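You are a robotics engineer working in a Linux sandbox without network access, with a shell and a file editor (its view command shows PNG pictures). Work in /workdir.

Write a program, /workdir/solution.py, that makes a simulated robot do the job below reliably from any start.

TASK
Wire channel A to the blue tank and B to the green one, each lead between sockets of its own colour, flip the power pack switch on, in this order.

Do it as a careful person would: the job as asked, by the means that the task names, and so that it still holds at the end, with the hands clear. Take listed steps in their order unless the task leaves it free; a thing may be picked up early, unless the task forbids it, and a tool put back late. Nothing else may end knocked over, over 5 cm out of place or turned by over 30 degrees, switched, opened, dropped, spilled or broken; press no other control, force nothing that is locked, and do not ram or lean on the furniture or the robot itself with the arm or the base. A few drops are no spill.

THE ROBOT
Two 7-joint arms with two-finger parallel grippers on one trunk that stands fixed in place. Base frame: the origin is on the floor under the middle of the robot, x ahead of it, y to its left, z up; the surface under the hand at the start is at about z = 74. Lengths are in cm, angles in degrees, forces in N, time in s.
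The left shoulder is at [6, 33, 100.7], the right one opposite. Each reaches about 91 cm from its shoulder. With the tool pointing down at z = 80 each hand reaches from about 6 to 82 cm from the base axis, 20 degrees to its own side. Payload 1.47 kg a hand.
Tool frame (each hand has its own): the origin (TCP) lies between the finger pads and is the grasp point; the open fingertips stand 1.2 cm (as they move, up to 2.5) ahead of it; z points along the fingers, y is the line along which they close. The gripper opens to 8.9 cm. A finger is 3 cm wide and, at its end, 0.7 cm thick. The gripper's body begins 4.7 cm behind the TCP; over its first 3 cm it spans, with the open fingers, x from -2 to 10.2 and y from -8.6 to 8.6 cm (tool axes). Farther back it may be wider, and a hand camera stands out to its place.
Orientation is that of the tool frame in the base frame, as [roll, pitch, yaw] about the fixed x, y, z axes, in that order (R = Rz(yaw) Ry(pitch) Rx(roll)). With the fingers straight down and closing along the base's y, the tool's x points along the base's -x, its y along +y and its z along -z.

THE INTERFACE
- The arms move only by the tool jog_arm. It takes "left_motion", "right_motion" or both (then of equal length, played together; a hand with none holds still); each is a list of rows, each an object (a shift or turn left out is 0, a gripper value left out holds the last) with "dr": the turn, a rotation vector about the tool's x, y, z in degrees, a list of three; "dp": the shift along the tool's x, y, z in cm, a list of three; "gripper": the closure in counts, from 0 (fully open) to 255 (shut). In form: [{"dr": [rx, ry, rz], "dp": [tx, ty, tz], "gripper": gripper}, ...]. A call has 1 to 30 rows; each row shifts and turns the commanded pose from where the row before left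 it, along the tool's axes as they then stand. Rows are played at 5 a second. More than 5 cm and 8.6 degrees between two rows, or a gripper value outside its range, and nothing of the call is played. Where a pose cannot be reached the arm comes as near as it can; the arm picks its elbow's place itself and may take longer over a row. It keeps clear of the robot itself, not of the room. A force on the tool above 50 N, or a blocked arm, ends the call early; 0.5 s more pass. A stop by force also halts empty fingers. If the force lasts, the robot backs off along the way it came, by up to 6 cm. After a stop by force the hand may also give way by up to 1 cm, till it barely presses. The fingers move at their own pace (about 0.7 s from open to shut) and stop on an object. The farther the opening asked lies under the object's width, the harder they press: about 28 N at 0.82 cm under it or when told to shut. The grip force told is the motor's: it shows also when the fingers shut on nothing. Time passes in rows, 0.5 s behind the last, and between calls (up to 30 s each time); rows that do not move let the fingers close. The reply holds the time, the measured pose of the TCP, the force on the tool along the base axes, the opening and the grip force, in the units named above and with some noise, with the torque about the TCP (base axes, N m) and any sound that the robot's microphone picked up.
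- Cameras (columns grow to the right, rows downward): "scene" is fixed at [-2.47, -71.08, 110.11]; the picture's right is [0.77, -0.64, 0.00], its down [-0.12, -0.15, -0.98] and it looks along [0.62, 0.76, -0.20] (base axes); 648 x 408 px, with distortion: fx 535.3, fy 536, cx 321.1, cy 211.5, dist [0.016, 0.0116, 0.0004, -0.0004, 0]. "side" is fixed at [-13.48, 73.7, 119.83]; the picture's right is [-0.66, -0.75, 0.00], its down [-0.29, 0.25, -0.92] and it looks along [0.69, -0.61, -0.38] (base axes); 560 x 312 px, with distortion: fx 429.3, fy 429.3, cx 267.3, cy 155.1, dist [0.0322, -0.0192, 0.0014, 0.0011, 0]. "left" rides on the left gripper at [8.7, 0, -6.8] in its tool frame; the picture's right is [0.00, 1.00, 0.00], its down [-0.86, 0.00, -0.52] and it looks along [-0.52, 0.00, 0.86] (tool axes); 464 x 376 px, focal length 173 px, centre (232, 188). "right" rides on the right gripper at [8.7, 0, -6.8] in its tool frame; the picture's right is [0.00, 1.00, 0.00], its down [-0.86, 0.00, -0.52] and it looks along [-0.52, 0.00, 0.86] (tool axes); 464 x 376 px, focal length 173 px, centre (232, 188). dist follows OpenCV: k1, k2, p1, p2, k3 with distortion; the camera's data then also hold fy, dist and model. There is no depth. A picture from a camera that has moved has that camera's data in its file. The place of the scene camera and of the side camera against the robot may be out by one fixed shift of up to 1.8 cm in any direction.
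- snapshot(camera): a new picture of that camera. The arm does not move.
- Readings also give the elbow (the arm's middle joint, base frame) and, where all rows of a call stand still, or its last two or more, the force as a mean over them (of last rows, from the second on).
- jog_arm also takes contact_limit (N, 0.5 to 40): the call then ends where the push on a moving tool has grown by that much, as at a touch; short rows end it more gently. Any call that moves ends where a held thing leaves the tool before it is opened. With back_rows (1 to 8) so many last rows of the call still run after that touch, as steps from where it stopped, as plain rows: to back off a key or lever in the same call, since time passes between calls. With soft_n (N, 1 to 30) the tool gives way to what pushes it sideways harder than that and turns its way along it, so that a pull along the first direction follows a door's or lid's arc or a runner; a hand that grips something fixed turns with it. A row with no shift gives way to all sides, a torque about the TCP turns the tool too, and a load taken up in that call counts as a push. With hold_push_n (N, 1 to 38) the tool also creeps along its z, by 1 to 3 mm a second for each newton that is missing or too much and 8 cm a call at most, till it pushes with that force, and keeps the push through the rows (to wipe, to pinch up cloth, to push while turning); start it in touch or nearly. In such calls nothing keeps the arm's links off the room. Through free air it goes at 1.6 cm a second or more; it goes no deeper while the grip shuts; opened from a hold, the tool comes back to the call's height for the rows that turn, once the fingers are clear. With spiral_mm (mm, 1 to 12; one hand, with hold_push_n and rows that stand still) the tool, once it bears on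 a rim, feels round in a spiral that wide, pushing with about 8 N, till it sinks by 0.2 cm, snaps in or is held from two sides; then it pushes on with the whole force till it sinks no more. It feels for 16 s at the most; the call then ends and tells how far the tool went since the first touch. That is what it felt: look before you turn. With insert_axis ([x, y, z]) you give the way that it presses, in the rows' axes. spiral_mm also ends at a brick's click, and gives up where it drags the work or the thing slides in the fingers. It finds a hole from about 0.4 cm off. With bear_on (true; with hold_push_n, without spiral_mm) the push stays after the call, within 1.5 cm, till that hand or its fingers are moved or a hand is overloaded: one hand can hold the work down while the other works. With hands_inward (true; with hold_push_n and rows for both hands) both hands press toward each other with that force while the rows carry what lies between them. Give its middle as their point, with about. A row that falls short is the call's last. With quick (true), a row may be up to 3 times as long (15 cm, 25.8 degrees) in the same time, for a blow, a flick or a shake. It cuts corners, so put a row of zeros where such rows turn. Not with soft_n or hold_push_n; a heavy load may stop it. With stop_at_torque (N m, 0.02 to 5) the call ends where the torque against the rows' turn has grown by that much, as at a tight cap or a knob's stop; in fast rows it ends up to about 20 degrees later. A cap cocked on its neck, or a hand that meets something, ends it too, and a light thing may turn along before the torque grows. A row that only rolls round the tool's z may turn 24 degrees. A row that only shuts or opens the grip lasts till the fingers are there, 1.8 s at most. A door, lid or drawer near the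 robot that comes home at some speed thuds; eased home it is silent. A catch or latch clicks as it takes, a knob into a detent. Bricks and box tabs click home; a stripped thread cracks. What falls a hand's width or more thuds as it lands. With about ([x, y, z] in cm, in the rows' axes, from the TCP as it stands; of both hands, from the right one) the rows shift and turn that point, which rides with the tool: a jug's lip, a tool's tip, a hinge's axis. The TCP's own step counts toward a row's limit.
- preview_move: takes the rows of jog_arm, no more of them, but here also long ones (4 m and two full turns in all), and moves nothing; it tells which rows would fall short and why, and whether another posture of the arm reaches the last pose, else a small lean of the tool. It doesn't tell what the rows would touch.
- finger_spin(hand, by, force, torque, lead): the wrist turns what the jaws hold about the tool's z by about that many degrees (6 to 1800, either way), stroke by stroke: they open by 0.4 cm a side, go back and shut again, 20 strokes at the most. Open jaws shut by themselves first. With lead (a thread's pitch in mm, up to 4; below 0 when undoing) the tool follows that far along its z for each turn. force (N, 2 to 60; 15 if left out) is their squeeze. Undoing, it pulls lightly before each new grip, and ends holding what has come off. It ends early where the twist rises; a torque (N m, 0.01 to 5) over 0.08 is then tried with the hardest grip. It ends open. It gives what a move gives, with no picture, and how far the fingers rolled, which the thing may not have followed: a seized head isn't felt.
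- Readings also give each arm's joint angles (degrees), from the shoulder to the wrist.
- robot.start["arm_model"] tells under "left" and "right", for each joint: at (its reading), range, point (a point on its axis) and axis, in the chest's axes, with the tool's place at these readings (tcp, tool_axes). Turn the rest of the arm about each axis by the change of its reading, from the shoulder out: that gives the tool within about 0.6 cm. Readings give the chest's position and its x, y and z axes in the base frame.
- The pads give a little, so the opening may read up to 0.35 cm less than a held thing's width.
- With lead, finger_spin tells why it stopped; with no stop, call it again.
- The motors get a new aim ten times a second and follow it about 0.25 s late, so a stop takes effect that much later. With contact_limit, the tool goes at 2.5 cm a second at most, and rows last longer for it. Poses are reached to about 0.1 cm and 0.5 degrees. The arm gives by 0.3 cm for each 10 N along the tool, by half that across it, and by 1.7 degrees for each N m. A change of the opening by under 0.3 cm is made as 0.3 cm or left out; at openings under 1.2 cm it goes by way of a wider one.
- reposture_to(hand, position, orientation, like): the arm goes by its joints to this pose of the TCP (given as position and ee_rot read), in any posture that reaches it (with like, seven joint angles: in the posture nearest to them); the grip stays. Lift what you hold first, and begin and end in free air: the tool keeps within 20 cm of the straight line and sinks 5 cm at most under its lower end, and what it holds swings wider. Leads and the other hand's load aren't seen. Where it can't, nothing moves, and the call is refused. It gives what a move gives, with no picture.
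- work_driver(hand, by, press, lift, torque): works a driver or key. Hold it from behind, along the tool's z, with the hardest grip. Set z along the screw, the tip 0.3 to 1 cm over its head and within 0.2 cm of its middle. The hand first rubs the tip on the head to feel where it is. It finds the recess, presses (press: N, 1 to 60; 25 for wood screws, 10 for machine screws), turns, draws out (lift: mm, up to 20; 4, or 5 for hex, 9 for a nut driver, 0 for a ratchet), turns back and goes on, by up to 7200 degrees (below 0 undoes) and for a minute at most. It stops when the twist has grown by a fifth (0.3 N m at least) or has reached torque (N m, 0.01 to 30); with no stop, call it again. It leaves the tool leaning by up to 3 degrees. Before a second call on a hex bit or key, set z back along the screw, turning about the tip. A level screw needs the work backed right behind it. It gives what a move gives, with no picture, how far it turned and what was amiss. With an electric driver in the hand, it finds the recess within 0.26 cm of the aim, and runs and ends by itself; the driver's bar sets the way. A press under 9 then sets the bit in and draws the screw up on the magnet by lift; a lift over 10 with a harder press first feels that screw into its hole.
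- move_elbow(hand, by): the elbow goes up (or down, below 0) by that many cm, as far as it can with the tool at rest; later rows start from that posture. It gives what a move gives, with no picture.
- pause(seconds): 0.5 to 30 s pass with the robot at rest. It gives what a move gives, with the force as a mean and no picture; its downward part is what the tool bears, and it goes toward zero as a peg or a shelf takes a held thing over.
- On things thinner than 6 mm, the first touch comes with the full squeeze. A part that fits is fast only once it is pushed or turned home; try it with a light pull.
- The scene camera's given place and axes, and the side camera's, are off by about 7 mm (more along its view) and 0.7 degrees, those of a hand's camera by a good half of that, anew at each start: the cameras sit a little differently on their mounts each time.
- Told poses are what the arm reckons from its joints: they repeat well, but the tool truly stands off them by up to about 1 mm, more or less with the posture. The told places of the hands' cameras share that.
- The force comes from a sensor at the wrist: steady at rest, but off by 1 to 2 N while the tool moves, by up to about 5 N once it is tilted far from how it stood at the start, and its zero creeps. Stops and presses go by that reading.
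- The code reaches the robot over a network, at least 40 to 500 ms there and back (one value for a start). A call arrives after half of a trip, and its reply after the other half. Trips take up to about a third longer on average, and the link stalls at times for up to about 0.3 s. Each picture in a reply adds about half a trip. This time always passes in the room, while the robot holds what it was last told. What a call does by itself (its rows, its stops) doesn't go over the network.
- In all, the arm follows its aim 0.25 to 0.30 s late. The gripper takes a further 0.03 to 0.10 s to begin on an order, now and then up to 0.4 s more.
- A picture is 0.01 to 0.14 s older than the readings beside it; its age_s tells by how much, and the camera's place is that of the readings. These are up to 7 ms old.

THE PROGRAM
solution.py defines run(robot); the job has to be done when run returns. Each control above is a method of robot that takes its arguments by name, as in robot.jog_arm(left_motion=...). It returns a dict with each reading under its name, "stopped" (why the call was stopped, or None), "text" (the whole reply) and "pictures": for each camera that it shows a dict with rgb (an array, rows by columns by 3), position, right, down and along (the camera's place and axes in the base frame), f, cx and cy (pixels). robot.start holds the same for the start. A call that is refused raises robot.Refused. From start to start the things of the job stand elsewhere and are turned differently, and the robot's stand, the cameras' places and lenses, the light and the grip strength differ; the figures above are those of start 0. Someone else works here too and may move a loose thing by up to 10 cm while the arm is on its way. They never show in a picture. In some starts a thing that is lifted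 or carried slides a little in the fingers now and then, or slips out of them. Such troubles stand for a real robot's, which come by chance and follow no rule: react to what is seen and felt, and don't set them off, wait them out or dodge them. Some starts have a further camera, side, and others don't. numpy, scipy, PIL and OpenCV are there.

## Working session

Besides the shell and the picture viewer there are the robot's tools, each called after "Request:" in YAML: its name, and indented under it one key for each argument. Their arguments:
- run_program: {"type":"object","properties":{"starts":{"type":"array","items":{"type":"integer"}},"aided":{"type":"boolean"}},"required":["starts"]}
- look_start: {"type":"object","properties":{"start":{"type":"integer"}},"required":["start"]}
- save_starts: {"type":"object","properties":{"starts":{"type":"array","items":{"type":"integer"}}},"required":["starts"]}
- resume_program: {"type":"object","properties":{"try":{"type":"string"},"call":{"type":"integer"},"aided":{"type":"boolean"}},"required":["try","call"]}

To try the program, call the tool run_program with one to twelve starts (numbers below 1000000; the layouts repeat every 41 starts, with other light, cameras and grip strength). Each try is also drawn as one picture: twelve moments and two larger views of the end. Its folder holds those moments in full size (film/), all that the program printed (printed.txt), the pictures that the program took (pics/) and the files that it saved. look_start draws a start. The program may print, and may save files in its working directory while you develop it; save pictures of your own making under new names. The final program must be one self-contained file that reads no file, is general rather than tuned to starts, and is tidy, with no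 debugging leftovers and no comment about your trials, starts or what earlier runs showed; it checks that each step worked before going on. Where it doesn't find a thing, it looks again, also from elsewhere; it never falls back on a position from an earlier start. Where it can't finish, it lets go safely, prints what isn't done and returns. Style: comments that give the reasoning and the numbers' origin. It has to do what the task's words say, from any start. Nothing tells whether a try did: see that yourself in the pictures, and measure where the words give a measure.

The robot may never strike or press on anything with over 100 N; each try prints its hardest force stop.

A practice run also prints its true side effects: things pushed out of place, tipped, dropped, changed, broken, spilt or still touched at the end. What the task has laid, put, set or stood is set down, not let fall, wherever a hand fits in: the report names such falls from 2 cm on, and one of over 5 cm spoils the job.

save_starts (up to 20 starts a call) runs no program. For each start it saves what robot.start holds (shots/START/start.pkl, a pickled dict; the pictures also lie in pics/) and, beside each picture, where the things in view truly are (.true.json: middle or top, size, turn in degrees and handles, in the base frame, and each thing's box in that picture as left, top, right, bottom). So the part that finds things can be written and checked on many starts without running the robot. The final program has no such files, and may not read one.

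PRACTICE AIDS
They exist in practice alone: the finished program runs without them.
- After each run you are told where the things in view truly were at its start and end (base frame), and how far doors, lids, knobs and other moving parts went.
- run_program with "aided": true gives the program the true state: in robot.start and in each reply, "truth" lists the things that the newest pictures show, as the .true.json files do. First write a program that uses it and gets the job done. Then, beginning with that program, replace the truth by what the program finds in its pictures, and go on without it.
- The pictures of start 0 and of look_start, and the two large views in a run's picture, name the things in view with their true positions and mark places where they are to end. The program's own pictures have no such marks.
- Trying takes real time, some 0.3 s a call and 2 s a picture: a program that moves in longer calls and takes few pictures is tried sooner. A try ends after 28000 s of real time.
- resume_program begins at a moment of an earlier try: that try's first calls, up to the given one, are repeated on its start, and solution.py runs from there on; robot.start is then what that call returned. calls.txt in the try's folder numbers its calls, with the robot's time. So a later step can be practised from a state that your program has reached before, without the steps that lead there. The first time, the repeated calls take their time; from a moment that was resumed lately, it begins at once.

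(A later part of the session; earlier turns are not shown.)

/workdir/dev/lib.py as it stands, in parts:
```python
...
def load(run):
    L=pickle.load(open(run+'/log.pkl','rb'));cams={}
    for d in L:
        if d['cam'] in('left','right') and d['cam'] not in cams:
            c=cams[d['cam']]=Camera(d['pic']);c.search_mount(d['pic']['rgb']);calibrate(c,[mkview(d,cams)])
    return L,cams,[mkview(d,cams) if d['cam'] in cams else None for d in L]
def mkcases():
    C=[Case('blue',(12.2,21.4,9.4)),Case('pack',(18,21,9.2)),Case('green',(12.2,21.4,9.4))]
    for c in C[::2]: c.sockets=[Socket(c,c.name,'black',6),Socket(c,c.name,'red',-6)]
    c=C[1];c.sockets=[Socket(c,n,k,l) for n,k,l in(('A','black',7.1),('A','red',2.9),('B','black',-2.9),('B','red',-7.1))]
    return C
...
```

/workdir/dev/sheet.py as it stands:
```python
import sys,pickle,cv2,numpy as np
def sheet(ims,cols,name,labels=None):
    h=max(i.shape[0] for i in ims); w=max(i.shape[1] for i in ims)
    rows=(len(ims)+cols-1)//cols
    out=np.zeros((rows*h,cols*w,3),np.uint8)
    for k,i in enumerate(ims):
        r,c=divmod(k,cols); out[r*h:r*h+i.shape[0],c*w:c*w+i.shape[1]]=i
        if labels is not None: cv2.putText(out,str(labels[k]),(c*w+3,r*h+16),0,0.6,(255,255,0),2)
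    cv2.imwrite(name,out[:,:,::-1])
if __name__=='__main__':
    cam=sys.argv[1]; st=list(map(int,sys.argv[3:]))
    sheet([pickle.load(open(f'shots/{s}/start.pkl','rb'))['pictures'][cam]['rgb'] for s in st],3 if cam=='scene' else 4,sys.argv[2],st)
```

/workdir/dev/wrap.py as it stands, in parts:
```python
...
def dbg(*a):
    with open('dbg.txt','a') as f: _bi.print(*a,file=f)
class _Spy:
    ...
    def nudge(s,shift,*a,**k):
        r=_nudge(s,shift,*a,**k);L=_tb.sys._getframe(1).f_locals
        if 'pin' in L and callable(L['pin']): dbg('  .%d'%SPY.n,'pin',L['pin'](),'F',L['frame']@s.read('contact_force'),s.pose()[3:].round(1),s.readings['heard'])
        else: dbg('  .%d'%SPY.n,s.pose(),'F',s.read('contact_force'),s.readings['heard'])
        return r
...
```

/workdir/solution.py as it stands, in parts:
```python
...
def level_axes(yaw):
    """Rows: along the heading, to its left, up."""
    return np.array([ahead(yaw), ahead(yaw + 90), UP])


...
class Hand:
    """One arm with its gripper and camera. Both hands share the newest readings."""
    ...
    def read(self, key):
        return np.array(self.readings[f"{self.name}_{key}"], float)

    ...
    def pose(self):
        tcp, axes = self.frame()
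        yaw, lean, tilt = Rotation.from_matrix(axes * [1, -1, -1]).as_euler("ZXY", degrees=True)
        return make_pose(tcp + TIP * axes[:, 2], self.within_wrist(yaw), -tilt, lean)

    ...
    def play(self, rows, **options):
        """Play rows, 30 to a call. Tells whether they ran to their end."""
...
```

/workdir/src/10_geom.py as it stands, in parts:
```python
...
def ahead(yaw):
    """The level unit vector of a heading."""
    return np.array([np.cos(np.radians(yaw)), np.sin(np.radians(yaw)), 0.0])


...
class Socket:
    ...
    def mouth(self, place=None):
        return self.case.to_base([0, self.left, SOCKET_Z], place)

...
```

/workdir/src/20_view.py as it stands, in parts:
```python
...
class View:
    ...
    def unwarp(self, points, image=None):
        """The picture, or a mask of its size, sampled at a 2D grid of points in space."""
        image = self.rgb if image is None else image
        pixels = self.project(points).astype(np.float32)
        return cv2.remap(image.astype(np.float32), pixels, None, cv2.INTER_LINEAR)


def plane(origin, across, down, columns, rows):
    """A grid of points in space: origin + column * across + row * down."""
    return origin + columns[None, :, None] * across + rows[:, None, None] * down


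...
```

Request:
run_program:
  starts: [4,17]
  aided: true

```text
start 4: the program ran to its end; ended at 252 s after 156 calls; force stops 0; side effects: none; picture: runs/011_start4/film.png
truly, at the start (base frame, cm): red lead middle [39.6, 40.2, 74.2]; red plug middle [33.0, 25.8, 74.6], turned 76.0 degrees; red plug middle [37.8, 24.4, 74.6], turned 78.0 degrees; black lead middle [48.7, 25.1, 74.2]; black plug middle [40.1, 11.8, 74.6], turned 70.0 degrees; black plug middle [44.6, 9.8, 74.6], turned 64.0 degrees; black lead middle [37.1, -13.6, 74.3]; black plug middle [31.8, 1.4, 74.6], turned 83.0 degrees; black plug middle [36.7, 2.3, 74.6], turned 133.0 degrees; red lead middle [42.1, -24.5, 74.3]; red plug middle [42.5, -8.7, 74.6], turned -102.0 degrees; red plug middle [47.3, -9.5, 74.6], turned 72.0 degrees; power pack switch middle [59.1, 5.1, 83.4], turned to -12.0 degrees (shut -12.0, open 12.0)
truly, at the end (base frame, cm): red lead middle [39.6, 40.2, 74.2]; red plug middle [33.0, 25.8, 74.6], turned 76.0 degrees; red plug middle [37.8, 24.4, 74.6], turned 78.0 degrees; black lead middle [50.9, 27.8, 76.0]; black plug middle [56.8, 37.5, 78.8], turned 95.0 degrees; black plug middle [53.9, 11.1, 78.8], turned -160.0 degrees; black lead middle [37.1, -13.6, 74.3]; black plug middle [31.8, 1.4, 74.6], turned 83.0 degrees; black plug middle [36.7, 2.3, 74.6], turned 133.0 degrees; red lead middle [42.1, -24.5, 74.3]; red plug middle [42.5, -8.7, 74.6], turned -102.0 degrees; red plug middle [47.3, -9.5, 74.6], turned 72.0 degrees; power pack switch middle [59.1, 5.1, 83.4], turned to -12.0 degrees (shut -12.0, open 12.0); blue blotting tank middle [64.1, 31.5, 79.3], turned -90.0 degrees
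truly, parts that move: power pack switch turns from -12 (shut) to 12 (open) degrees: -12 at the start, -12 to -12 on the way, -12 at the end
Done: finding the things
Stopped: the black plug would not go home at A. Not done: wiring channel A to the blue tank, wiring channel B to the green tank, switching the power pack on

start 17: the program ran to its end; ended at 271 s after 170 calls; force stops 0; side effects: none; picture: runs/011_start17/film.png
truly, at the start (base frame, cm): red lead middle [28.6, 22.9, 74.2]; red plug middle [28.7, 7.0, 74.6], turned 101.0 degrees; red plug middle [33.6, 7.8, 74.6], turned 103.0 degrees; black lead middle [47.2, 27.8, 74.2]; black plug middle [36.7, 15.9, 74.6], turned 61.0 degrees; black plug middle [40.9, 13.2, 74.6], turned 55.0 degrees; black lead middle [39.0, -17.4, 74.3]; black plug middle [29.6, -4.9, 74.6], turned 97.0 degrees; black plug middle [33.9, -2.2, 74.6], turned 116.0 degrees; red lead middle [35.3, -19.3, 74.4]; red plug middle [40.9, -4.8, 74.6], turned -121.0 degrees; red plug middle [45.4, -6.9, 74.6], turned -114.0 degrees; power pack switch middle [59.0, 0.4, 83.4], turned to -12.0 degrees (shut -12.0, open 12.0); blue blotting tank middle [55.8, 26.5, 79.3], turned -78.0 degrees; green blotting tank middle [58.6, -24.3, 79.3], turned -107.0 degrees; power pack middle [65.6, 1.4, 78.6], turned -81.0 degrees
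truly, at the end (base frame, cm): red lead middle [28.6, 22.9, 74.2]; red plug middle [28.7, 7.0, 74.6], turned 101.0 degrees; red plug middle [33.6, 7.8, 74.6], turned 103.0 degrees; black lead middle [45.5, 32.7, 74.9]; black plug middle [47.1, 30.7, 78.8], turned 102.0 degrees; black plug middle [41.2, 13.6, 74.6], turned 65.0 degrees; black lead middle [39.0, -17.4, 74.3]; black plug middle [29.6, -4.9, 74.6], turned 97.0 degrees; black plug middle [33.9, -2.2, 74.6], turned 116.0 degrees; red lead middle [35.3, -19.3, 74.4]; red plug middle [40.9, -4.8, 74.6], turned -121.0 degrees; red plug middle [45.4, -6.9, 74.6], turned -114.0 degrees; power pack switch middle [59.0, 0.4, 83.4], turned to -12.0 degrees (shut -12.0, open 12.0); blue blotting tank middle [55.6, 26.6, 79.3], turned -76.0 degrees; green blotting tank middle [58.6, -24.3, 79.3], turned -107.0 degrees
truly, parts that move: power pack switch turns from -12 (shut) to 12 (open) degrees: -12 at the start, -12 to -12 on the way, -12 at the end
Done: finding the things
Stopped: the black plug would not go home at blue. Not done: wiring channel A to the blue tank, wiring channel B to the green tank, switching the power pack on
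```

```bash
cd /workdir && grep -v "SNAP\|survey" runs/011_start4/dbg.txt | sed 's/<lambda>\///;s/wire\///;s/fill\///' | cut -c1-200 | head -48; grep "^==\|^>>\|SNAP" runs/011_start4/dbg.txt | grep -v observe | sed -n '26,52p' | cut -c1-130;  grep "^==\|^>>\|SNAP\|snap" runs/011_start17/dbg.txt | grep -v observe | sed -n '19,32p' | cut -c1-130
```

```text
== find_cases [[] [<pack [56.82  4.52 14.81]> <blue [58.14 31.8   0.47]> <green [ 63.76 -22.15   1.57]>]] -> True
== find_edge [[] 49.15] -> 27.00
== pair_up [[<black [40.41 12.27] -114> <black [44.88 10.23] -114> <black [32.02  0.95] 101> <black [36.99  1.78] 99>]] -> [[<black [40.41 12.27] -114> <black [44.88 10.23] -114>] [<black [32.02  0.95
== pair_up [[<red [47.3  -9.96] 78> <red [42.51 -9.18] 79> <red [33.18 26.18] -105> <red [38.03 24.85] -105>]] -> [[<red [33.18 26.18] -105> <red [38.03 24.85] -105>] [<red [47.3  -9.96] 78> <red [42.
#11 t29/33 jog r park/travel/move [36.11, -42.36, 102.52] [179.9, -9.9, 90.2] F [-0.2, 0.2, -0.1] op 8.87 [ 15 -35 -30 134  -7  79 -99]  
>> fill [<black [40.41 12.27] -114> <blue black [58.1  31.59 -0.24]>]
>> take [<black [40.41 12.27] -114>]
#12 t30/34 jog l plug_in/take/grip [43.06, 28.84, 94.43] [-179.9, -9.9, -119.9] F [-0.4, -0.4, 0.1] op 3.01 [  55  -22  -50  135   -8   64 -108]  
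#13 t32/35 jog l take/find_plug/travel/move [40.62, 12.64, 89.98] [179.8, -9.8, -113.5] F [0.0, -0.1, 0.2] op 3.01 [ 67 -10 -40 138   4  50 -89]  
== observe [] -> [<red [33.19 26.46] -104> <black [40.46 12.28] -113> <black [44.93 10.29] -113> <black [32.11  1.03] 100> <black [37.05  1.85] 99>]
== plan_grip [<black [40.46 12.28] -113>] -> <grip [  40.56   12.51   74.38 -112.88    0.     10.  ] 3.0 True None>
#15 t34/38 jog l take/travel/move [40.71, 12.96, 90.01] [-179.6, -10.1, -113.1] F [-0.3, -0.2, 0.3] op 3.01 [ 67 -11 -40 139   4  49 -89]  
#16 t35/39 jog l plug_in/take/move [40.71, 12.9, 81.79] [179.9, -10.0, -112.6] F [-0.5, -0.4, 0.4] op 3.01 [  68    3  -42  142   20   37 -102]  
== observe [] -> [<black [40.44 12.27] -113> <black [44.9  10.31] -113> <black [37.01  1.81] 99>]
== plan_grip [<black [40.44 12.27] -113>] -> <grip [  40.53   12.5    74.38 -113.18    0.     10.  ] 3.0 True None>
#18 t37/41 jog l plug_in/take/grip [40.69, 12.89, 81.82] [179.9, -10.0, -112.6] F [-0.5, -0.4, 0.3] op 3.01 [  68    3  -42  143   20   36 -102]  
#19 t39/42 jog l plug_in/take/move [40.71, 12.88, 79.33] [179.9, -10.1, -113.1] F [-0.5, 0.0, 0.4] op 3.01 [  67    8  -39  142   28   34 -109]  
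  .20 [  40.52   12.47   74.4  -113.5    -0.     10.1 ] F [-0.3  0.   0.1] 
#21 t42/45 jog l plug_in/take/grip [40.67, 12.87, 76.84] [180.0, -10.1, -113.5] F [-0.3, 0.0, 0.1] op 1.21 [  68   13  -39  142   37   32 -116]  
== take  -> <grip [  40.5    12.47   74.38 -113.5    -0.     10.1 ] 3.0 True [ 0.24 -0.    2.32]>
#22 t55/73 jog l plug_in/bring/carry/move [46.99, 37.65, 80.94] [179.8, -9.7, 0.0] F [-0.5, -0.2, -0.4] op 1.21 [ 44   2 -50 149   8  20 -13]  
   true in hand [0.47 0.04 2.35] 90
== align [<blue black [57.92 31.55 -0.17]>] -> True
== slide_in_hand [<grip [  40.5    12.47   74.38 -113.5    -0.     10.1 ] 3.0 True [ 0.24 -0.    2.32]>] -> 0.08
>> insert [<grip [  40.5    12.47   74.38 -113.5    -0.     10.1 ] 3.0 True [ 0.32 -0.    2.33]> <blue black [57.92 31.55 -0.17]>]
  .24 pin [-1.02 -0.06  0.04] F [-0.2 -0.   0.3] [-0.1 -0.2  9.8] 
  .25 pin [-0.36  0.03  0.02] F [-0.4 -0.5  0.1] [-0.1 -0.1  9.7] 
  .26 pin [-0.22  0.04  0.04] F [-0.6 -0.3  0.2] [-0.  -0.2  9.8] 
  .27 pin [0.02 0.02 0.02] F [-0.5 -0.3 -0.1] [-0.  -0.2  9.7] 
  .28 pin [0.16 0.01 0.  ] F [-0.8 -0.6 -0.3] [-0.1 -0.2  9.7] 
  .29 pin [ 0.42 -0.03 -0.01] F [-2.89 -1.81  0.7 ] [-0.2 -0.2  9.6] 
  .30 pin [ 0.58 -0.05 -0.01] F [-4.19 -1.71  1.6 ] [-0.2 -0.2  9.6] 
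  .31 pin [ 0.83 -0.03 -0.03] F [-4.   -1.11  1.4 ] [-0.1 -0.2  9.6] 
  .32 pin [ 0.96 -0.05 -0.  ] F [-5.1  -0.61  2.  ] [-0.1 -0.2  9.6] 
  .33 pin [ 1.06 -0.03  0.01] F [-7.9  -1.02  2.8 ] [-0.1 -0.2  9.5] 
  .34 pin [ 1.22 -0.03 -0.03] F [-11.69  -1.83   5.8 ] [-0.1 -0.2  9.5] 
  .35 pin [ 1.41 -0.05 -0.02] F [-12.2   -1.34   6.2 ] [-0.1 -0.2  9.5] 
  .36 pin [ 1.57 -0.03 -0.04] F [-11.6   -1.43   6.4 ] [-0.1 -0.2  9.5] snap
  .37 pin [ 1.57 -0.02 -0.04] F [-4.8  -0.81  2.9 ] [-0.1 -0.1  9.7] 
== insert  -> True
#38 t72/103 jog l plug_in/grip [55.61, 37.55, 81.03] [179.9, -9.8, -0.1] F [-0.5, -0.2, 0.2] op 2.59 [ 38  20 -42 130  29  29 -27]  
#39 t73/104 jog l check/travel/rise/move [55.58, 37.5, 89.92] [179.9, -9.8, -0.1] F [-0.6, -0.3, -0.2] op 2.59 [ 46   6 -52 127  10  40 -12]  
#40 t75/105 jog l plug_in/check/travel/move [46.52, 37.46, 89.91] [-179.7, -10.3, -0.1] F [-0.3, -0.2, 0.2] op 2.59 [ 40 -19 -46 145 -20  39   8]  
== is_home [<blue black [57.92 31.55 -0.17]>] -> True
== fill  -> None
>> fill [<black [44.9  10.31] -113> <A black [56.84  4.49 14.85]>]
>> take [<black [44.9  10.31] -113>]
#42 t76/106 jog l plug_in/take/grip [46.58, 37.45, 89.94] [-179.7, -10.2, -0.1] F [-0.3, 0.1, 0.1] op 3.01 [ 40 -18 -47 145 -20  39   8]  
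== plan_grip [<black [45.06 10.38] -109>] -> <grip [  45.14   10.61   74.38 -108.77    0.     10.  ] 3.0 True None>
== plan_grip [<black [44.96 10.33] -110>] -> <grip [  45.05   10.56   74.38 -109.68    0.     10.  ] 3.0 True None>
== take  -> <grip [  45.09   10.56   74.36 -110.1     0.     10.  ] 3.0 True [0.3  0.   2.31]>
#53 SNAP 12 left fill/plug_in
== align [<A black [56.84  4.57 14.81]>] -> True
== slide_in_hand [<grip [  45.09   10.56   74.36 -110.1     0.     10.  ] 3.0 True [0.3  0.   2.31]>] -> -0.02
>> insert [<grip [  45.09   10.56   74.36 -110.1     0.     10.  ] 3.0 True [0.28 0.   2.3 ]> <A black [56.84  4.57 14.81]>]
== insert  -> True
#72 SNAP 13 left fill/plug_in/check
== is_home [<A black [56.84  4.57 14.81]>] -> False
>> find_case_again [<pack [56.84  4.57 14.81]>]
#75 SNAP 14 left check/find_case_again
== find_cases [[] [<pack [56.84  4.46 14.69]>]] -> True
== align [<A red [56.89  4.55 14.78]>] -> True
== find_case_again  -> None
#77 SNAP 15 left fill/plug_in/check
== is_home [<A black [56.89  4.55 14.78]>] -> False
>> find_case_again [<pack [56.89  4.55 14.78]>]
#80 SNAP 16 left check/find_case_again
== find_cases [[] [<pack [56.81  4.44 14.44]>]] -> True
== align [<A red [56.9   4.55 14.67]>] -> True
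== find_case_again  -> None
#82 SNAP 17 left fill/plug_in/check
== is_home [<A black [56.9   4.55 14.67]>] -> False
>> find_case_again [<pack [56.9   4.55 14.67]>]
#85 SNAP 18 left check/find_case_again
== find_cases [[] [<pack [56.88  4.47 14.77]>]] -> True
>> insert [<grip [  37.16   16.42   74.37 -122.57    0.2     9.9 ] 3.0 True [ 0.27 -0.    2.31]> <blue black [49.89 25.2  12.39]>]
== insert  -> False
>> set_down [<black [37.07 16.27] -123> <grip [  37.16   16.42   74.37 -122.57    0.2     9.9 ] 3.0 True [ 0.27 -0.    2.31]>]
== free_spot [[45.11 30.31 77.91 12.34  0.2  10.2 ] 12.34] -> [38.   28.31 74.6 ]
== set_down  -> None
>> take [<black [37.94 28.27] 12>]
== plan_grip [<black [36.99 27.15] -13>] -> <grip [ 36.74  27.21  74.38 -13.32   0.    10.  ] 3.0 True None>
== plan_grip [<black [37.12 27.09] -14>] -> <grip [ 36.87  27.16  74.38 -14.14   0.    10.  ] 3.0 True None>
== take  -> <grip [ 36.91  27.1   74.42 -14.42  -0.1    9.9 ] 3.0 True [ 0.23 -0.    2.36]>
#59 SNAP 11 left fill/plug_in
== align [<blue black [49.89 25.2  12.39]>] -> False
== slide_in_hand [<grip [ 36.91  27.1   74.42 -14.42  -0.1    9.9 ] 3.0 True [ 0.23 -0.    2.36]>] -> -0.12
>> set_down [<black [37.12 27.09] -14> <grip [ 36.91  27.1   74.42 -14.42  -0.1    9.9 ] 3.0 True [ 0.23 -0.    2.36]>]
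== free_spot [[38.09 28.77 78.56 12.44  0.2  10.2 ] 12.44] -> [38.   21.77 74.6 ]
```

```bash
cd /workdir && grep -A42 -m1 ">> insert" runs/011_start17/dbg.txt | cut -c1-250 | sed -n '2,30p'; grep "^== [ais]\|true in" runs/011_start17/dbg.txt | sed 's/\[<grip.*>\]//' | cut -c1-100 | head -30; grep "SNAP.*\(plug_in$\|check$\)" runs/011_start17/dbg.txt | awk '{printf $3" "}'; cat > dev/t.py <<'EOF'
from lib import *
L=pickle.load(open('runs/011_start4/log.pkl','rb'));M=pickle.load(open('runs/011_start17/log.pkl','rb'))
ims=[L[i]['pic']['rgb'] for i in(9,12,13,15)]+[d['pic']['rgb'] for d in M if d['tag'] in('plug_in','check')][:4]
sheet(ims,4,'view/a.png')
EOF
python dev/t.py
```

```text
  .24 pin [-0.98  0.05  0.05] F [ 0.12  0.08 -0.2 ] [12.   0.3 10.3] 
  .25 pin [-0.53  0.02 -0.1 ] F [-0.13  0.34 -0.1 ] [12.   0.3 10.2] 
  .26 pin [-0.2   0.   -0.04] F [-0.13  0.34 -0.1 ] [12.   0.3 10.3] 
  .27 pin [ 0.01 -0.04 -0.09] F [0.14 0.17 0.  ] [12.   0.3 10.3] 
  .28 pin [ 0.2  -0.01 -0.03] F [-0.28  0.57  0.  ] [12.   0.3 10.3] 
  .29 pin [ 0.32  0.   -0.02] F [-3.05 -0.35  1.9 ] [12.   0.3 10.2] 
  .30 pin [ 0.42 -0.01 -0.02] F [-5.36 -0.15  2.7 ] [11.9  0.4 10.1] 
  .31 pin [ 0.58 -0.02 -0.02] F [-5.4  -0.35  2.6 ] [11.9  0.4 10.1] 
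  .32 pin [ 0.87 -0.02 -0.03] F [-5.4   0.57  2.5 ] [12.   0.4 10. ] 
  .33 pin [ 0.96  0.   -0.03] F [-9.32 -0.    5.7 ] [11.9  0.4 10.1] 
  .34 pin [ 1.01 -0.01 -0.03] F [-12.73  -0.17   7.5 ] [11.9  0.4 10. ] 
  .35 pin [ 1.08 -0.03 -0.03] F [-15.67  -0.04   8.8 ] [11.8  0.5  9.8] 
  .36 pin [ 1.2  -0.02 -0.05] F [-18.04   0.38  10.5 ] [12.1  0.5  9.6] 
  .37 pin [ 1.22 -0.03 -0.12] F [-21.32   1.3   12.9 ] [12.3  0.5  9.2] 
  .38 pin [ 1.24  0.   -0.2 ] F [-26.47   1.62  16.3 ] [12.3  0.5  8.7] 
  .39 pin [ 1.27  0.   -0.25] F [-28.01   1.13  16.2 ] [12.2  0.6  8.4] 
  .40 pin [ 1.55 -0.02 -0.41] F [-27.96   0.41  18.1 ] [12.1  0.5  8.2] 
  .41 pin [ 1.81  0.03 -0.47] F [-26.77   1.17  14.1 ] [12.   0.6  8.2] 
  .42 pin [ 1.86 -0.   -0.55] F [-29.64   1.18  17.  ] [12.   0.6  8.1] 
  .43 pin [ 2.41  0.04 -0.67] F [-17.33   1.76   8.1 ] [11.6  0.5  8.2] 
  .44 pin [-0.15  0.01 -0.64] F [-0.01  0.41  0.  ] [12.3  0.2 10.2] 
== insert  -> False
>> set_down [<black [37.07 16.27] -123> <grip [  37.16   16.42   74.37 -122.57    0.2     9.9 ] 3.0 True [ 0.27 -0.    2.31]>]
== free_spot [[45.11 30.31 77.91 12.34  0.2  10.2 ] 12.34] -> [38.   28.31 74.6 ]
#45 t80/134 jog l set_down/carry/move [37.54, 28.18, 76.96] [-179.9, -9.5, 12.2] F [0.3, 0.0, -0.1] op 1.2 [ -4  -5  12 167 -14  10  34]  
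#46 t82/137 jog l plug_in/set_down/grip [37.52, 28.18, 76.97] [-179.9, -9.5, 12.2] F [0.1, -0.1, 0.2] op 3.0 [ -3  -5  12 167 -14  10  34]  
#47 t83/139 jog l set_down/rise/move [37.47, 28.2, 90.05] [180.0, -9.7, 12.2] F [-0.1, 0.3, 0.1] op 3.0 [  5 -33   6 160  -1  43  23]  
== set_down  -> None
>> take [<black [37.94 28.27] 12>]
   true in hand [0.34 0.06 2.29] 91
== align [<blue black [49.89 25.2  12.39]>] -> True
== slide_in_hand  -> 0.06
== insert  -> False
== set_down  -> None
   true in hand [ 0.21 -0.01  2.29] 89
== align [<blue black [49.89 25.2  12.39]>] -> False
== slide_in_hand  -> -0.12
== set_down  -> None
== align [<blue black [49.53 24.97 15.  ]>] -> True
   true in hand [0.24 0.04 2.23] 89
== align [<blue black [49.52 25.01 15.  ]>] -> True
== slide_in_hand  -> -0.12
== insert  -> True
== is_home [<blue black [49.52 25.01 15.  ]>] -> False
== align [<blue red [49.66 25.12 14.02]>] -> True
== is_home [<blue black [49.66 25.12 14.02]>] -> False
== align [<blue red [49.76 25.15 14.23]>] -> True
== is_home [<blue black [49.76 25.15 14.23]>] -> False
== align [<blue red [49.78 25.1  13.99]>] -> True
8 11 15 16 18 20 
```

View /workdir/view/a.png

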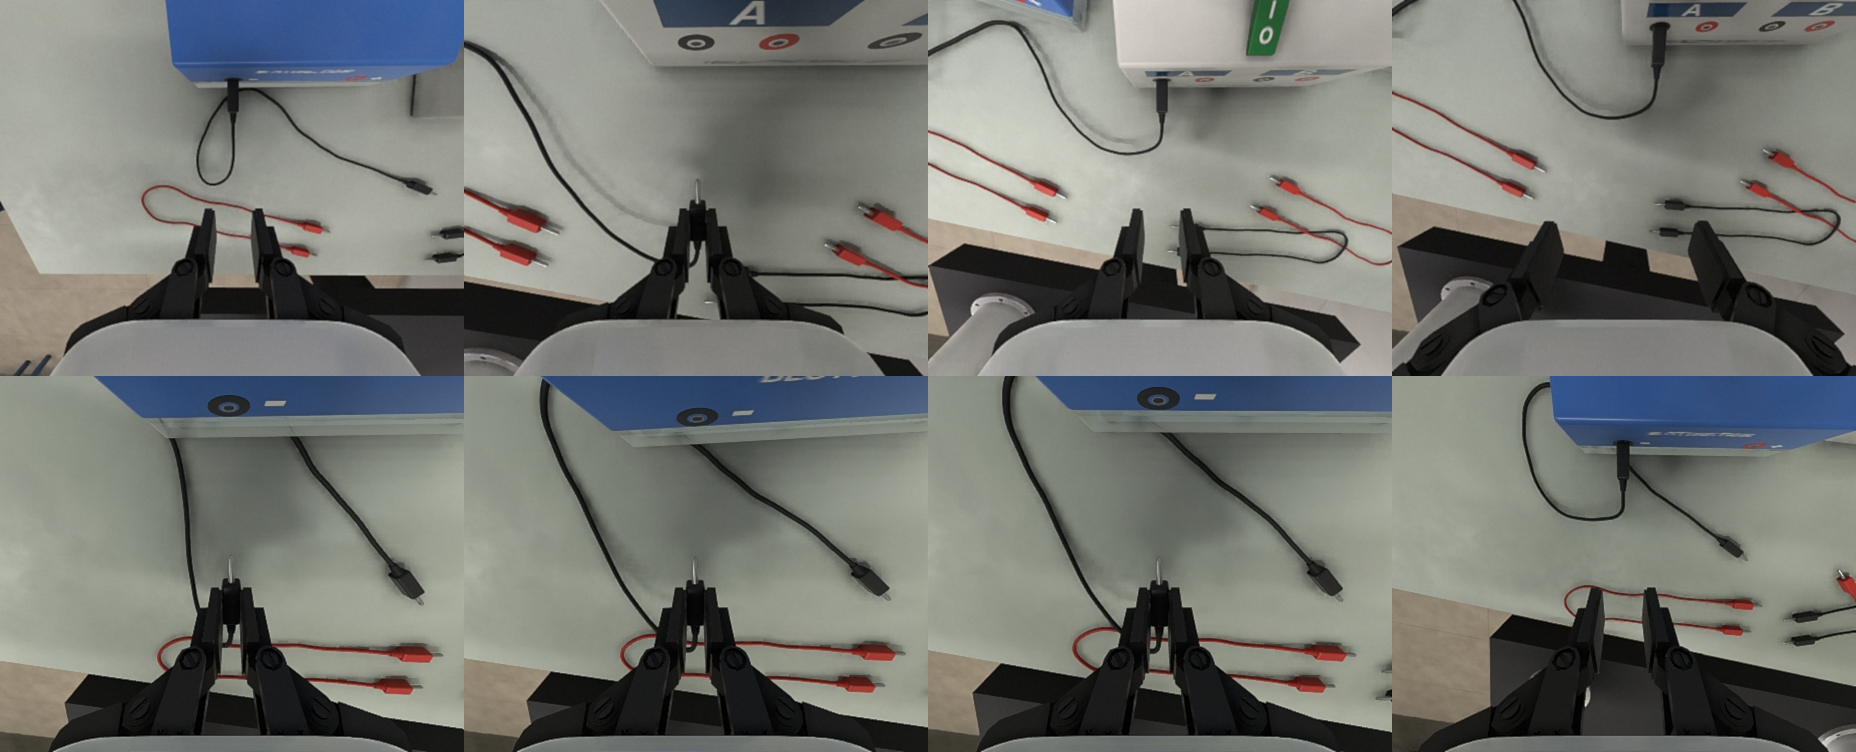

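```bash
cd /workdir && cat > dev/t.py <<'EOF'
from lib import *
ims=[]
for run,items in(('runs/011_start4',[(9,0,0,[57.92,31.55,-.17]),(13,1,0,[56.84,4.57,14.81]),(15,1,0,[56.89,4.55,14.78]),(17,1,0,[56.9,4.55,14.67])]),('runs/011_start17',[(16,0,0,[49.52,25.01,15]),(18,0,0,[49.66,25.12,14.02]),(20,0,0,[49.76,25.15,14.23])])):
    L,cams,V=load(run);C=mkcases()
    for i,c,k,pl in items:
        C[c].place=np.array(pl);s=C[c].sockets[k];yaw=pl[2]
        g=plane(s.mouth(),ahead(yaw-90),-ahead(yaw),np.arange(-2,2,.02),np.arange(-1,6,.02));im=np.clip(V[i].unwarp(g)*1.7,0,255).astype(np.uint8);im[[50,200],::4]=255;ims.append(im)
sheet(ims,7,'view/a.png')
EOF
python dev/t.py
```

```text
(no output)
```

View /workdir/view/a.png

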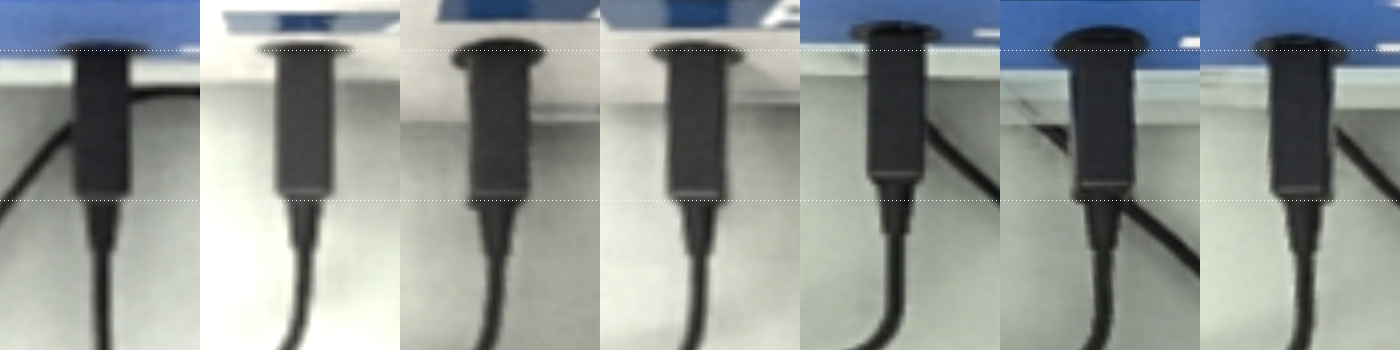

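```bash
cd /workdir && grep -B14 -m1 "insert  -> True" runs/011_start17/dbg.txt | cut -c1-150; grep -B12 "insert  -> True" runs/011_start4/dbg.txt | tail -13| cut -c1-150; grep "^#2[23] " runs/011_start17/dbg.txt | cut -c1-200
```

```text
  .81 pin [ 0.05  0.   -0.06] F [-0.07  0.12  0.  ] [15.1 -0.3 10.2] 
  .82 pin [ 0.26 -0.01  0.02] F [-0.03 -0.51  0.7 ] [15.  -0.3 10.2] 
  .83 pin [ 0.4  -0.01 -0.  ] F [-3.23 -0.07  2.6 ] [15.1 -0.2 10.2] 
  .84 pin [ 0.45 -0.01  0.03] F [-4.9  -0.14  2.1 ] [15.1 -0.2 10. ] 
  .85 pin [ 0.74 -0.01  0.03] F [-5.55  0.14  3.8 ] [15.1 -0.2 10.2] 
  .86 pin [ 0.91 -0.02  0.02] F [-5.34 -0.23  2.9 ] [15.1 -0.2 10. ] 
  .87 pin [ 0.98 -0.01  0.  ] F [-9.34 -0.09  6.  ] [15.  -0.2 10.1] 
  .88 pin [ 1.06 -0.03 -0.  ] F [-12.05   0.23   7.6 ] [15.  -0.1  9.9] 
  .89 pin [ 1.13 -0.03  0.02] F [-15.96   0.34   9.4 ] [15.  -0.1  9.8] 
  .90 pin [ 1.38  0.03 -0.02] F [-14.42   0.66   7.9 ] [15.   0.   9.7] 
  .91 pin [ 1.6   0.07 -0.03] F [-15.01   0.4    8.9 ] [15.   0.   9.7] 
  .92 pin [ 1.76  0.03 -0.04] F [-16.42   1.71  11.1 ] [15.  -0.   9.8] 
  .93 pin [ 1.92  0.07 -0.04] F [-17.91   1.17  12.2 ] [15.  -0.   9.8] snap
  .94 pin [ 1.92  0.06 -0.04] F [-3.07 -0.63  0.9 ] [15.  -0.2 10. ] 
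== insert  -> True
  .57 pin [0.12 0.01 0.04] F [-0.17 -0.26  0.2 ] [14.8  0.  10.1] 
  .58 pin [ 0.28 -0.03  0.02] F [-1.11 -1.46 -0.5 ] [14.6  0.  10.1] 
  .59 pin [ 0.37 -0.03  0.  ] F [-4.31 -1.45  0.9 ] [14.7  0.  10. ] 
  .60 pin [ 0.5  -0.03 -0.01] F [-7.2   0.15  2.2 ] [14.7  0.   9.9] 
  .61 pin [ 0.78 -0.04  0.  ] F [-6.2  0.4  1.8] [14.8  0.   9.9] 
  .62 pin [ 0.92 -0.03 -0.02] F [-6.58 -0.23  1.7 ] [14.7  0.   9.9] 
  .63 pin [ 1.04 -0.04 -0.01] F [-11.94   1.4    5.7 ] [14.8  0.1  9.8] 
  .64 pin [ 1.09 -0.03  0.01] F [-16.81   1.75   9.5 ] [14.7  0.   9.8] 
  .65 pin [ 1.15 -0.05 -0.01] F [-19.71   2.52  10.6 ] [14.7  0.1  9.7] 
  .66 pin [ 1.37 -0.03 -0.07] F [-18.39   1.65   9.6 ] [14.6  0.1  9.6] 
  .67 pin [ 1.63 -0.04 -0.07] F [-19.82   1.72  12.1 ] [14.8  0.3  9.5] snap
  .68 pin [ 1.63 -0.03 -0.06] F [-1.85 -3.86  2.7 ] [14.7  0.1 10. ] 
== insert  -> True
#22 t48/63 jog l plug_in/bring/carry/move [37.92, 28.72, 80.99] [-179.7, -10.3, 12.0] F [0.1, 0.1, 0.0] op 1.2 [  2 -15   7 166  -7  19  27]  
#23 SNAP 8 left fill/plug_in
```

```bash
cd /workdir && cat > dev/e8.py <<'EOF'
def run(robot):
    R=dict(robot.start);robot.start['pictures']=robot.snapshot(camera='left')['pictures'];h=Hand(robot,R,'left')
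    frame=level_axes(12.39);mouth=np.array([49.89,25.2,78.8])+6*frame[1];tip=np.array([.33,0,2.32])+3.2*np.array([.985,0,.174])
    def pin(): t,a=h.frame();return frame@(t+a@tip-mouth)
    for trial,(ratio,pitch) in enumerate(POL):
        load=np.zeros(3)
        for i in range(20):
            t,a=h.frame();sink=min(load[2]+ratio*load[0],0) if pin()[0]>.7 else 0
            h.play([{'dp':(np.array([.22,.02*load[1],.02*sink])@frame@a).tolist(),'dr':[0,pitch if load[0]<-8 else 0,0]}],about=(tip-[.6,0,.1]).tolist())
            t,a=h.frame();F=h.read('contact_force');load=frame@F;M=frame@(100*h.read('moment')-np.cross(a@tip,F))
            tr=robot.snapshot(camera='side')['truth'] if load[0]<-11 else []
            dbg('@',pin(),'F',load.round(1),'M',M.round(0),h.pose()[3:].round(1),R['heard'],[(t['centre'],t['tilt'],t['yaw']) for t in tr if 'blue' in t['name'] or ('plug' in t['name'] and t['centre'][2]>77)])
            if R['heard'] or load[0]<-25:break
        if R['heard']:break
        h.nudge(load*[.035,.02,.01]@frame);h.nudge(([-.5,0,0]-pin())@frame,.4);h.nudge(([-.4,0,0]-pin())@frame)
EOF
(cat src/[0-4]*.py; echo "POL=[(0,0),(0,0.3)]"; cat dev/e8.py dev/wrap.py) > solution.py
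```

```text
(no output)
```

Request:
resume_program:
  try: "011_start17"
  call: 25
  aided: true

```text
start 17: the program ran to its end; ended at 78 s after 36 calls; force stops 0; side effects: bl black lead0 a is still touched; picture: runs/012_start17/film.png
truly, at the start (base frame, cm): red lead middle [28.6, 22.9, 74.2]; red plug middle [28.7, 7.0, 74.6], turned 101.0 degrees; red plug middle [33.6, 7.8, 74.6], turned 103.0 degrees; black lead middle [47.2, 27.8, 74.2]; black plug middle [36.7, 15.9, 74.6], turned 61.0 degrees; black plug middle [40.9, 13.2, 74.6], turned 55.0 degrees; black lead middle [39.0, -17.4, 74.3]; black plug middle [29.6, -4.9, 74.6], turned 97.0 degrees; black plug middle [33.9, -2.2, 74.6], turned 116.0 degrees; red lead middle [35.3, -19.3, 74.4]; red plug middle [40.9, -4.8, 74.6], turned -121.0 degrees; red plug middle [45.4, -6.9, 74.6], turned -114.0 degrees; power pack switch middle [59.0, 0.4, 83.4], turned to -12.0 degrees (shut -12.0, open 12.0); blue blotting tank middle [55.8, 26.5, 79.3], turned -78.0 degrees; green blotting tank middle [58.6, -24.3, 79.3], turned -107.0 degrees; power pack middle [65.6, 1.4, 78.6], turned -81.0 degrees
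truly, at the end (base frame, cm): red lead middle [28.6, 22.9, 74.2]; red plug middle [28.7, 7.0, 74.6], turned 101.0 degrees; red plug middle [33.6, 7.8, 74.6], turned 103.0 degrees; black lead middle [47.0, 32.0, 74.9]; black plug middle [46.8, 31.3, 78.8], turned -70.0 degrees; black plug middle [40.8, 13.0, 74.6], turned 57.0 degrees; black lead middle [39.0, -17.4, 74.3]; black plug middle [29.6, -4.9, 74.6], turned 97.0 degrees; black plug middle [33.9, -2.2, 74.6], turned 116.0 degrees; red lead middle [35.3, -19.3, 74.4]; red plug middle [40.9, -4.8, 74.6], turned -121.0 degrees; red plug middle [45.4, -6.9, 74.6], turned -114.0 degrees; power pack switch middle [59.0, 0.4, 83.4], turned to -12.0 degrees (shut -12.0, open 12.0); blue blotting tank middle [55.1, 26.9, 79.3], turned -79.0 degrees; power pack middle [65.6, 1.4, 78.6], turned -81.0 degrees; green blotting tank middle [58.6, -24.3, 79.3], turned -107.0 degrees
truly, parts that move: power pack switch turns from -12 (shut) to 12 (open) degrees: -12 at the start, -12 to -12 on the way, -12 at the end
```

```bash
cd /workdir && grep -h "^@\|Error" runs/012_start17/dbg.txt
```

```text
@ [-0.15  0.02 -0.08] F [-0.1  0.3 -0.1] M [-6. -2. -0.] [12.   0.3 10.3]  []
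@ [ 0.08 -0.06 -0.08] F [0.  0.1 0.2] M [-4.  4.  1.] [12.   0.3 10.3]  []
@ [ 0.27  0.01 -0.05] F [-1.5 -0.8  2. ] M [-16.   3.  -3.] [12.   0.3 10.3]  []
@ [ 0.37 -0.03 -0.01] F [-2.7 -0.4  1.6] M [-7.  5. -1.] [11.9  0.3 10.2]  []
@ [ 0.48  0.01 -0.03] F [-4.4 -0.8  2.3] M [-2.  4.  1.] [11.9  0.4 10.1]  []
@ [ 0.74 -0.02 -0.04] F [-5.5  0.3  3.3] M [-4.  5.  1.] [12.   0.4 10.1]  []
@ [ 0.96 -0.02 -0.04] F [-6.1 -0.6  4.3] M [0. 4. 3.] [12.   0.4 10.2]  []
@ [ 1.04  0.   -0.03] F [-9.3 -0.6  6. ] M [-0.  5.  3.] [11.9  0.4 10.1]  []
@ [ 1.08  0.   -0.03] F [-12.    0.5   7.7] M [-1.  5.  3.] [12.   0.5 10. ]  [([46.9, 30.7, 78.8], 90, -127.0), ([55.8, 26.5, 79.3], 0, -78.0)]
@ [ 1.15 -0.03 -0.05] F [-15.1  -0.1   9.3] M [-8.  7.  1.] [11.8  0.5  9.9]  [([46.9, 30.7, 78.8], 90, -110.0), ([55.8, 26.5, 79.3], 0, -78.0)]
@ [ 1.25 -0.01 -0.06] F [-16.9  -0.1   8. ] M [-8. -2. -2.] [12.1  0.5  9.5]  [([47.0, 30.7, 78.8], 90, -71.0), ([55.8, 26.5, 79.3], 0, -78.0)]
@ [ 1.28 -0.02 -0.14] F [-23.1   0.8  12.2] M [-4. 11.  2.] [12.3  0.5  9. ]  [([47.1, 30.7, 78.8], 91, -144.0), ([55.8, 26.5, 79.3], 0, -78.0)]
@ [ 1.48 -0.   -0.19] F [-20.7   0.4   9.9] M [-6. 18.  1.] [12.3  0.5  8.8]  [([47.2, 30.8, 78.8], 91, -153.0), ([55.8, 26.5, 79.3], 0, -78.0)]
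@ [ 1.52 -0.01 -0.21] F [-24.4   0.7  12.6] M [-4. 22.  1.] [12.2  0.5  8.7]  [([47.3, 30.8, 78.7], 91, -151.0), ([55.8, 26.5, 79.3], 0, -78.0)]
@ [ 1.65 -0.01 -0.25] F [-26.1   0.   14.9] M [-9. 50. -1.] [12.2  0.5  8.4]  [([47.4, 30.8, 78.7], 92, -154.0), ([55.9, 26.5, 79.3], 0, -78.0)]
@ [-0.42  0.05 -0.05] F [ 1.1 -0.7 -7.1] M [ -8. -11.  57.] [13.2  0.   9.7]  []
@ [-0.37  0.08 -0.05] F [-2.9  1.3 -6.9] M [ -5. -10.  40.] [12.9  0.2  9.4]  []
@ [-0.31  0.13 -0.05] F [-7.2  3.6 -4.4] M [-6. -4. 15.] [12.6  0.3  9.2]  []
@ [-0.12  0.23 -0.03] F [-8.3  4.1 -3.8] M [-3. -1.  4.] [12.6  0.4  9.1]  []
@ [ 0.05  0.32 -0.02] F [-7.2  3.6 -4.3] M [-1.  1.  3.] [12.4  0.4  9.3]  []
@ [ 0.32  0.37 -0.03] F [-7.8  4.7 -3.6] M [-5. -0. -0.] [12.4  0.4  9.3]  []
@ [ 0.5   0.45 -0.04] F [-8.2  3.5 -3.4] M [-1.  0.  1.] [12.3  0.4  9.3]  []
@ [ 0.79  0.53 -0.06] F [-7.3  4.6 -4.5] M [-5.  1. -5.] [12.5  0.8  9.7]  []
@ [ 0.9   0.55 -0.02] F [-10.1   3.6  -1.6] M [-3. -1. -9.] [12.3  0.7  9.8]  []
@ [ 1.16  0.61 -0.03] F [-10.1   4.3  -1.4] M [ -5.  -0. -16.] [12.2  0.7  9.8] snap []
```

```bash
cd /workdir && cat > dev/e8.py <<'EOF'
def run(robot):
    R=dict(robot.start);robot.start['pictures']=robot.snapshot(camera='left')['pictures'];h=Hand(robot,R,'left')
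    frame=level_axes(12.39);mouth=np.array([49.89,25.2,78.8])+6*frame[1];tip=np.array([.33,0,2.32])+3.2*np.array([.985,0,.174])
    def pin(): t,a=h.frame();return frame@(t+a@tip-mouth)
    a0=h.frame()[1];load=np.zeros(3)
    for i in range(30):
        t,a=h.frame();sink=min(load[2]+RATIO*load[0]-ADD,0) if pin()[0]>.7 else 0
        dr=.8*Rotation.from_matrix(a.T@a0).as_rotvec(degrees=True)*(load[0]<-8)
        h.play([{'dp':(np.array([.22 if load[0]>-8 else .13,.02*load[1],.02*sink])@frame@a).tolist(),'dr':dr.tolist()}],about=(tip-[.6,0,.1]).tolist())
        t,a=h.frame();F=h.read('contact_force');load=frame@F;M=frame@(100*h.read('moment')-np.cross(a@tip,F))
        tr=robot.snapshot(camera='side')['truth'] if load[0]<-11 else []
        if i>4: dbg('@',pin(),'F',load.round(1),'M',M.round(0),h.pose()[3:].round(1),R['heard'],[(t['centre'],t['tilt']) for t in tr if 'blue' in t['name'] or ('plug' in t['name'] and t['centre'][2]>77)])
        if R['heard'] or load[0]<-30 or pin()[0]>2.4:break
EOF
(cat src/[0-4]*.py; echo "RATIO=.7;ADD=3"; cat dev/e8.py dev/wrap.py) > solution.py
```

```text
(no output)
```

Request:
resume_program:
  try: "011_start17"
  call: 25
  aided: true

```text
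start 17: the program ran to its end; ended at 75 s after 41 calls; force stops 0; side effects: bl blue tank is still touched; bl black lead0 a is still touched; picture: runs/013_start17/film.png
truly, at the start (base frame, cm): red lead middle [28.6, 22.9, 74.2]; red plug middle [28.7, 7.0, 74.6], turned 101.0 degrees; red plug middle [33.6, 7.8, 74.6], turned 103.0 degrees; black lead middle [47.2, 27.8, 74.2]; black plug middle [36.7, 15.9, 74.6], turned 61.0 degrees; black plug middle [40.9, 13.2, 74.6], turned 55.0 degrees; black lead middle [39.0, -17.4, 74.3]; black plug middle [29.6, -4.9, 74.6], turned 97.0 degrees; black plug middle [33.9, -2.2, 74.6], turned 116.0 degrees; red lead middle [35.3, -19.3, 74.4]; red plug middle [40.9, -4.8, 74.6], turned -121.0 degrees; red plug middle [45.4, -6.9, 74.6], turned -114.0 degrees; power pack switch middle [59.0, 0.4, 83.4], turned to -12.0 degrees (shut -12.0, open 12.0); blue blotting tank middle [55.8, 26.5, 79.3], turned -78.0 degrees; green blotting tank middle [58.6, -24.3, 79.3], turned -107.0 degrees; power pack middle [65.6, 1.4, 78.6], turned -81.0 degrees
truly, at the end (base frame, cm): red lead middle [28.6, 22.9, 74.2]; red plug middle [28.7, 7.0, 74.6], turned 101.0 degrees; red plug middle [33.6, 7.8, 74.6], turned 103.0 degrees; black lead middle [48.1, 31.6, 74.8]; black plug middle [47.5, 30.9, 78.7], turned -167.0 degrees; black plug middle [40.9, 13.2, 74.6], turned 48.0 degrees; black lead middle [39.0, -17.4, 74.3]; black plug middle [29.6, -4.9, 74.6], turned 97.0 degrees; black plug middle [33.9, -2.2, 74.6], turned 116.0 degrees; red lead middle [35.3, -19.3, 74.4]; red plug middle [40.9, -4.8, 74.6], turned -121.0 degrees; red plug middle [45.4, -6.9, 74.6], turned -114.0 degrees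; power pack switch middle [59.0, 0.4, 83.4], turned to -12.0 degrees (shut -12.0, open 12.0); blue blotting tank middle [56.2, 26.6, 79.3], turned -79.0 degrees; power pack middle [65.6, 1.4, 78.6], turned -81.0 degrees; green blotting tank middle [58.6, -24.3, 79.3], turned -107.0 degrees
truly, parts that move: power pack switch turns from -12 (shut) to 12 (open) degrees: -12 at the start, -12 to -12 on the way, -12 at the end
```

```bash
cd /workdir && grep -h "^@\|Error" runs/013_start17/dbg.txt
```

```text
@ [ 0.74 -0.02 -0.04] F [-5.5  0.3  3.3] M [-4.  5.  1.] [12.   0.4 10.1]  []
@ [ 0.97 -0.02 -0.04] F [-6.6 -0.5  4.7] M [1. 3. 3.] [12.   0.4 10.2]  []
@ [ 1.06  0.   -0.04] F [-10.    1.    8.5] M [1. 3. 2.] [12.1  0.1  9.9]  []
@ [ 1.07  0.01 -0.03] F [-11.4  -0.1   8.3] M [-3.  1.  1.] [12.1  0.6 10.1]  [([46.9, 30.7, 78.8], 90), ([55.8, 26.5, 79.3], 0)]
@ [ 1.17 -0.02 -0.04] F [-14.6   0.2  11.1] M [-3. 10.  2.] [12.   0.3 10.4]  [([47.0, 30.7, 78.8], 91), ([55.8, 26.5, 79.3], 0)]
@ [ 1.17 -0.02 -0.08] F [-15.2   0.5  12.4] M [-4. 17.  1.] [11.9  0.   9.9]  [([47.0, 30.7, 78.8], 91), ([55.8, 26.5, 79.3], 0)]
@ [ 1.17 -0.02 -0.1 ] F [-18.2   0.1  13.4] M [-5. 14.  3.] [11.8  0.6  9.8]  [([47.0, 30.7, 78.7], 91), ([55.8, 26.5, 79.3], 0)]
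@ [ 1.19 -0.03 -0.12] F [-22.    0.8  17.2] M [-5. 39.  2.] [11.8  0.4 10.1]  [([47.0, 30.7, 78.7], 92), ([55.8, 26.5, 79.3], 0)]
@ [ 1.21 -0.02 -0.17] F [-23.2   0.1  16.7] M [ 1. 34. -3.] [12.   0.3  9.6]  [([47.0, 30.7, 78.7], 92), ([55.8, 26.5, 79.3], 0)]
@ [ 1.22 -0.02 -0.16] F [-24.3   0.7  19.1] M [-1. 53.  3.] [11.9  0.3 10.2]  [([47.0, 30.7, 78.7], 92), ([55.8, 26.5, 79.3], 0)]
@ [ 1.25 -0.   -0.2 ] F [-26.7   0.9  20.9] M [ 1. 67. -6.] [12.   0.2 10. ]  [([47.0, 30.7, 78.7], 92), ([55.8, 26.5, 79.3], 0)]
@ [ 1.33 -0.03 -0.27] F [-26.9   0.9  20.2] M [-5. 71. -3.] [12.   0.2  9.8]  [([47.0, 30.7, 78.7], 92), ([55.8, 26.5, 79.3], 0)]
@ [ 1.42 -0.04 -0.36] F [-28.2  -0.4  19.2] M [-7. 63. 11.] [11.8  0.1 10. ]  [([47.0, 30.7, 78.7], 92), ([55.8, 26.5, 79.3], 0)]
@ [ 1.58 -0.01 -0.4 ] F [-27.5   0.7  19.3] M [-4. 61. -4.] [12.   0.5 10.6]  [([47.0, 30.7, 78.7], 92), ([55.8, 26.5, 79.3], 0)]
@ [ 1.66 -0.02 -0.49] F [-28.5  -0.2  19. ] M [-9. 61.  8.] [11.9  0.4 10.1]  [([47.0, 30.7, 78.7], 92), ([55.8, 26.5, 79.3], 0)]
@ [ 1.78 -0.03 -0.58] F [-28.4   0.7  18.8] M [-5. 66.  4.] [11.9  0.4 10. ]  [([47.0, 30.7, 78.7], 92), ([55.8, 26.5, 79.3], 0)]
@ [ 1.91 -0.01 -0.66] F [-28.6   0.8  18.8] M [-4. 60. -4.] [12.1  0.4 10.1]  [([47.0, 30.7, 78.7], 92), ([55.8, 26.5, 79.3], 0)]
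@ [ 2.37  0.04 -0.74] F [-20.4   1.4  15.2] M [-20.  74. -39.] [11.7  0.3 10.5]  [([47.3, 30.9, 78.7], 92), ([56.1, 26.5, 79.3], 0)]
@ [ 2.53  0.05 -0.76] F [-21.1   2.8  15.7] M [-17.  57. -45.] [11.8  0.1 10.4]  [([47.5, 30.9, 78.7], 92), ([56.2, 26.6, 79.3], 0)]
```

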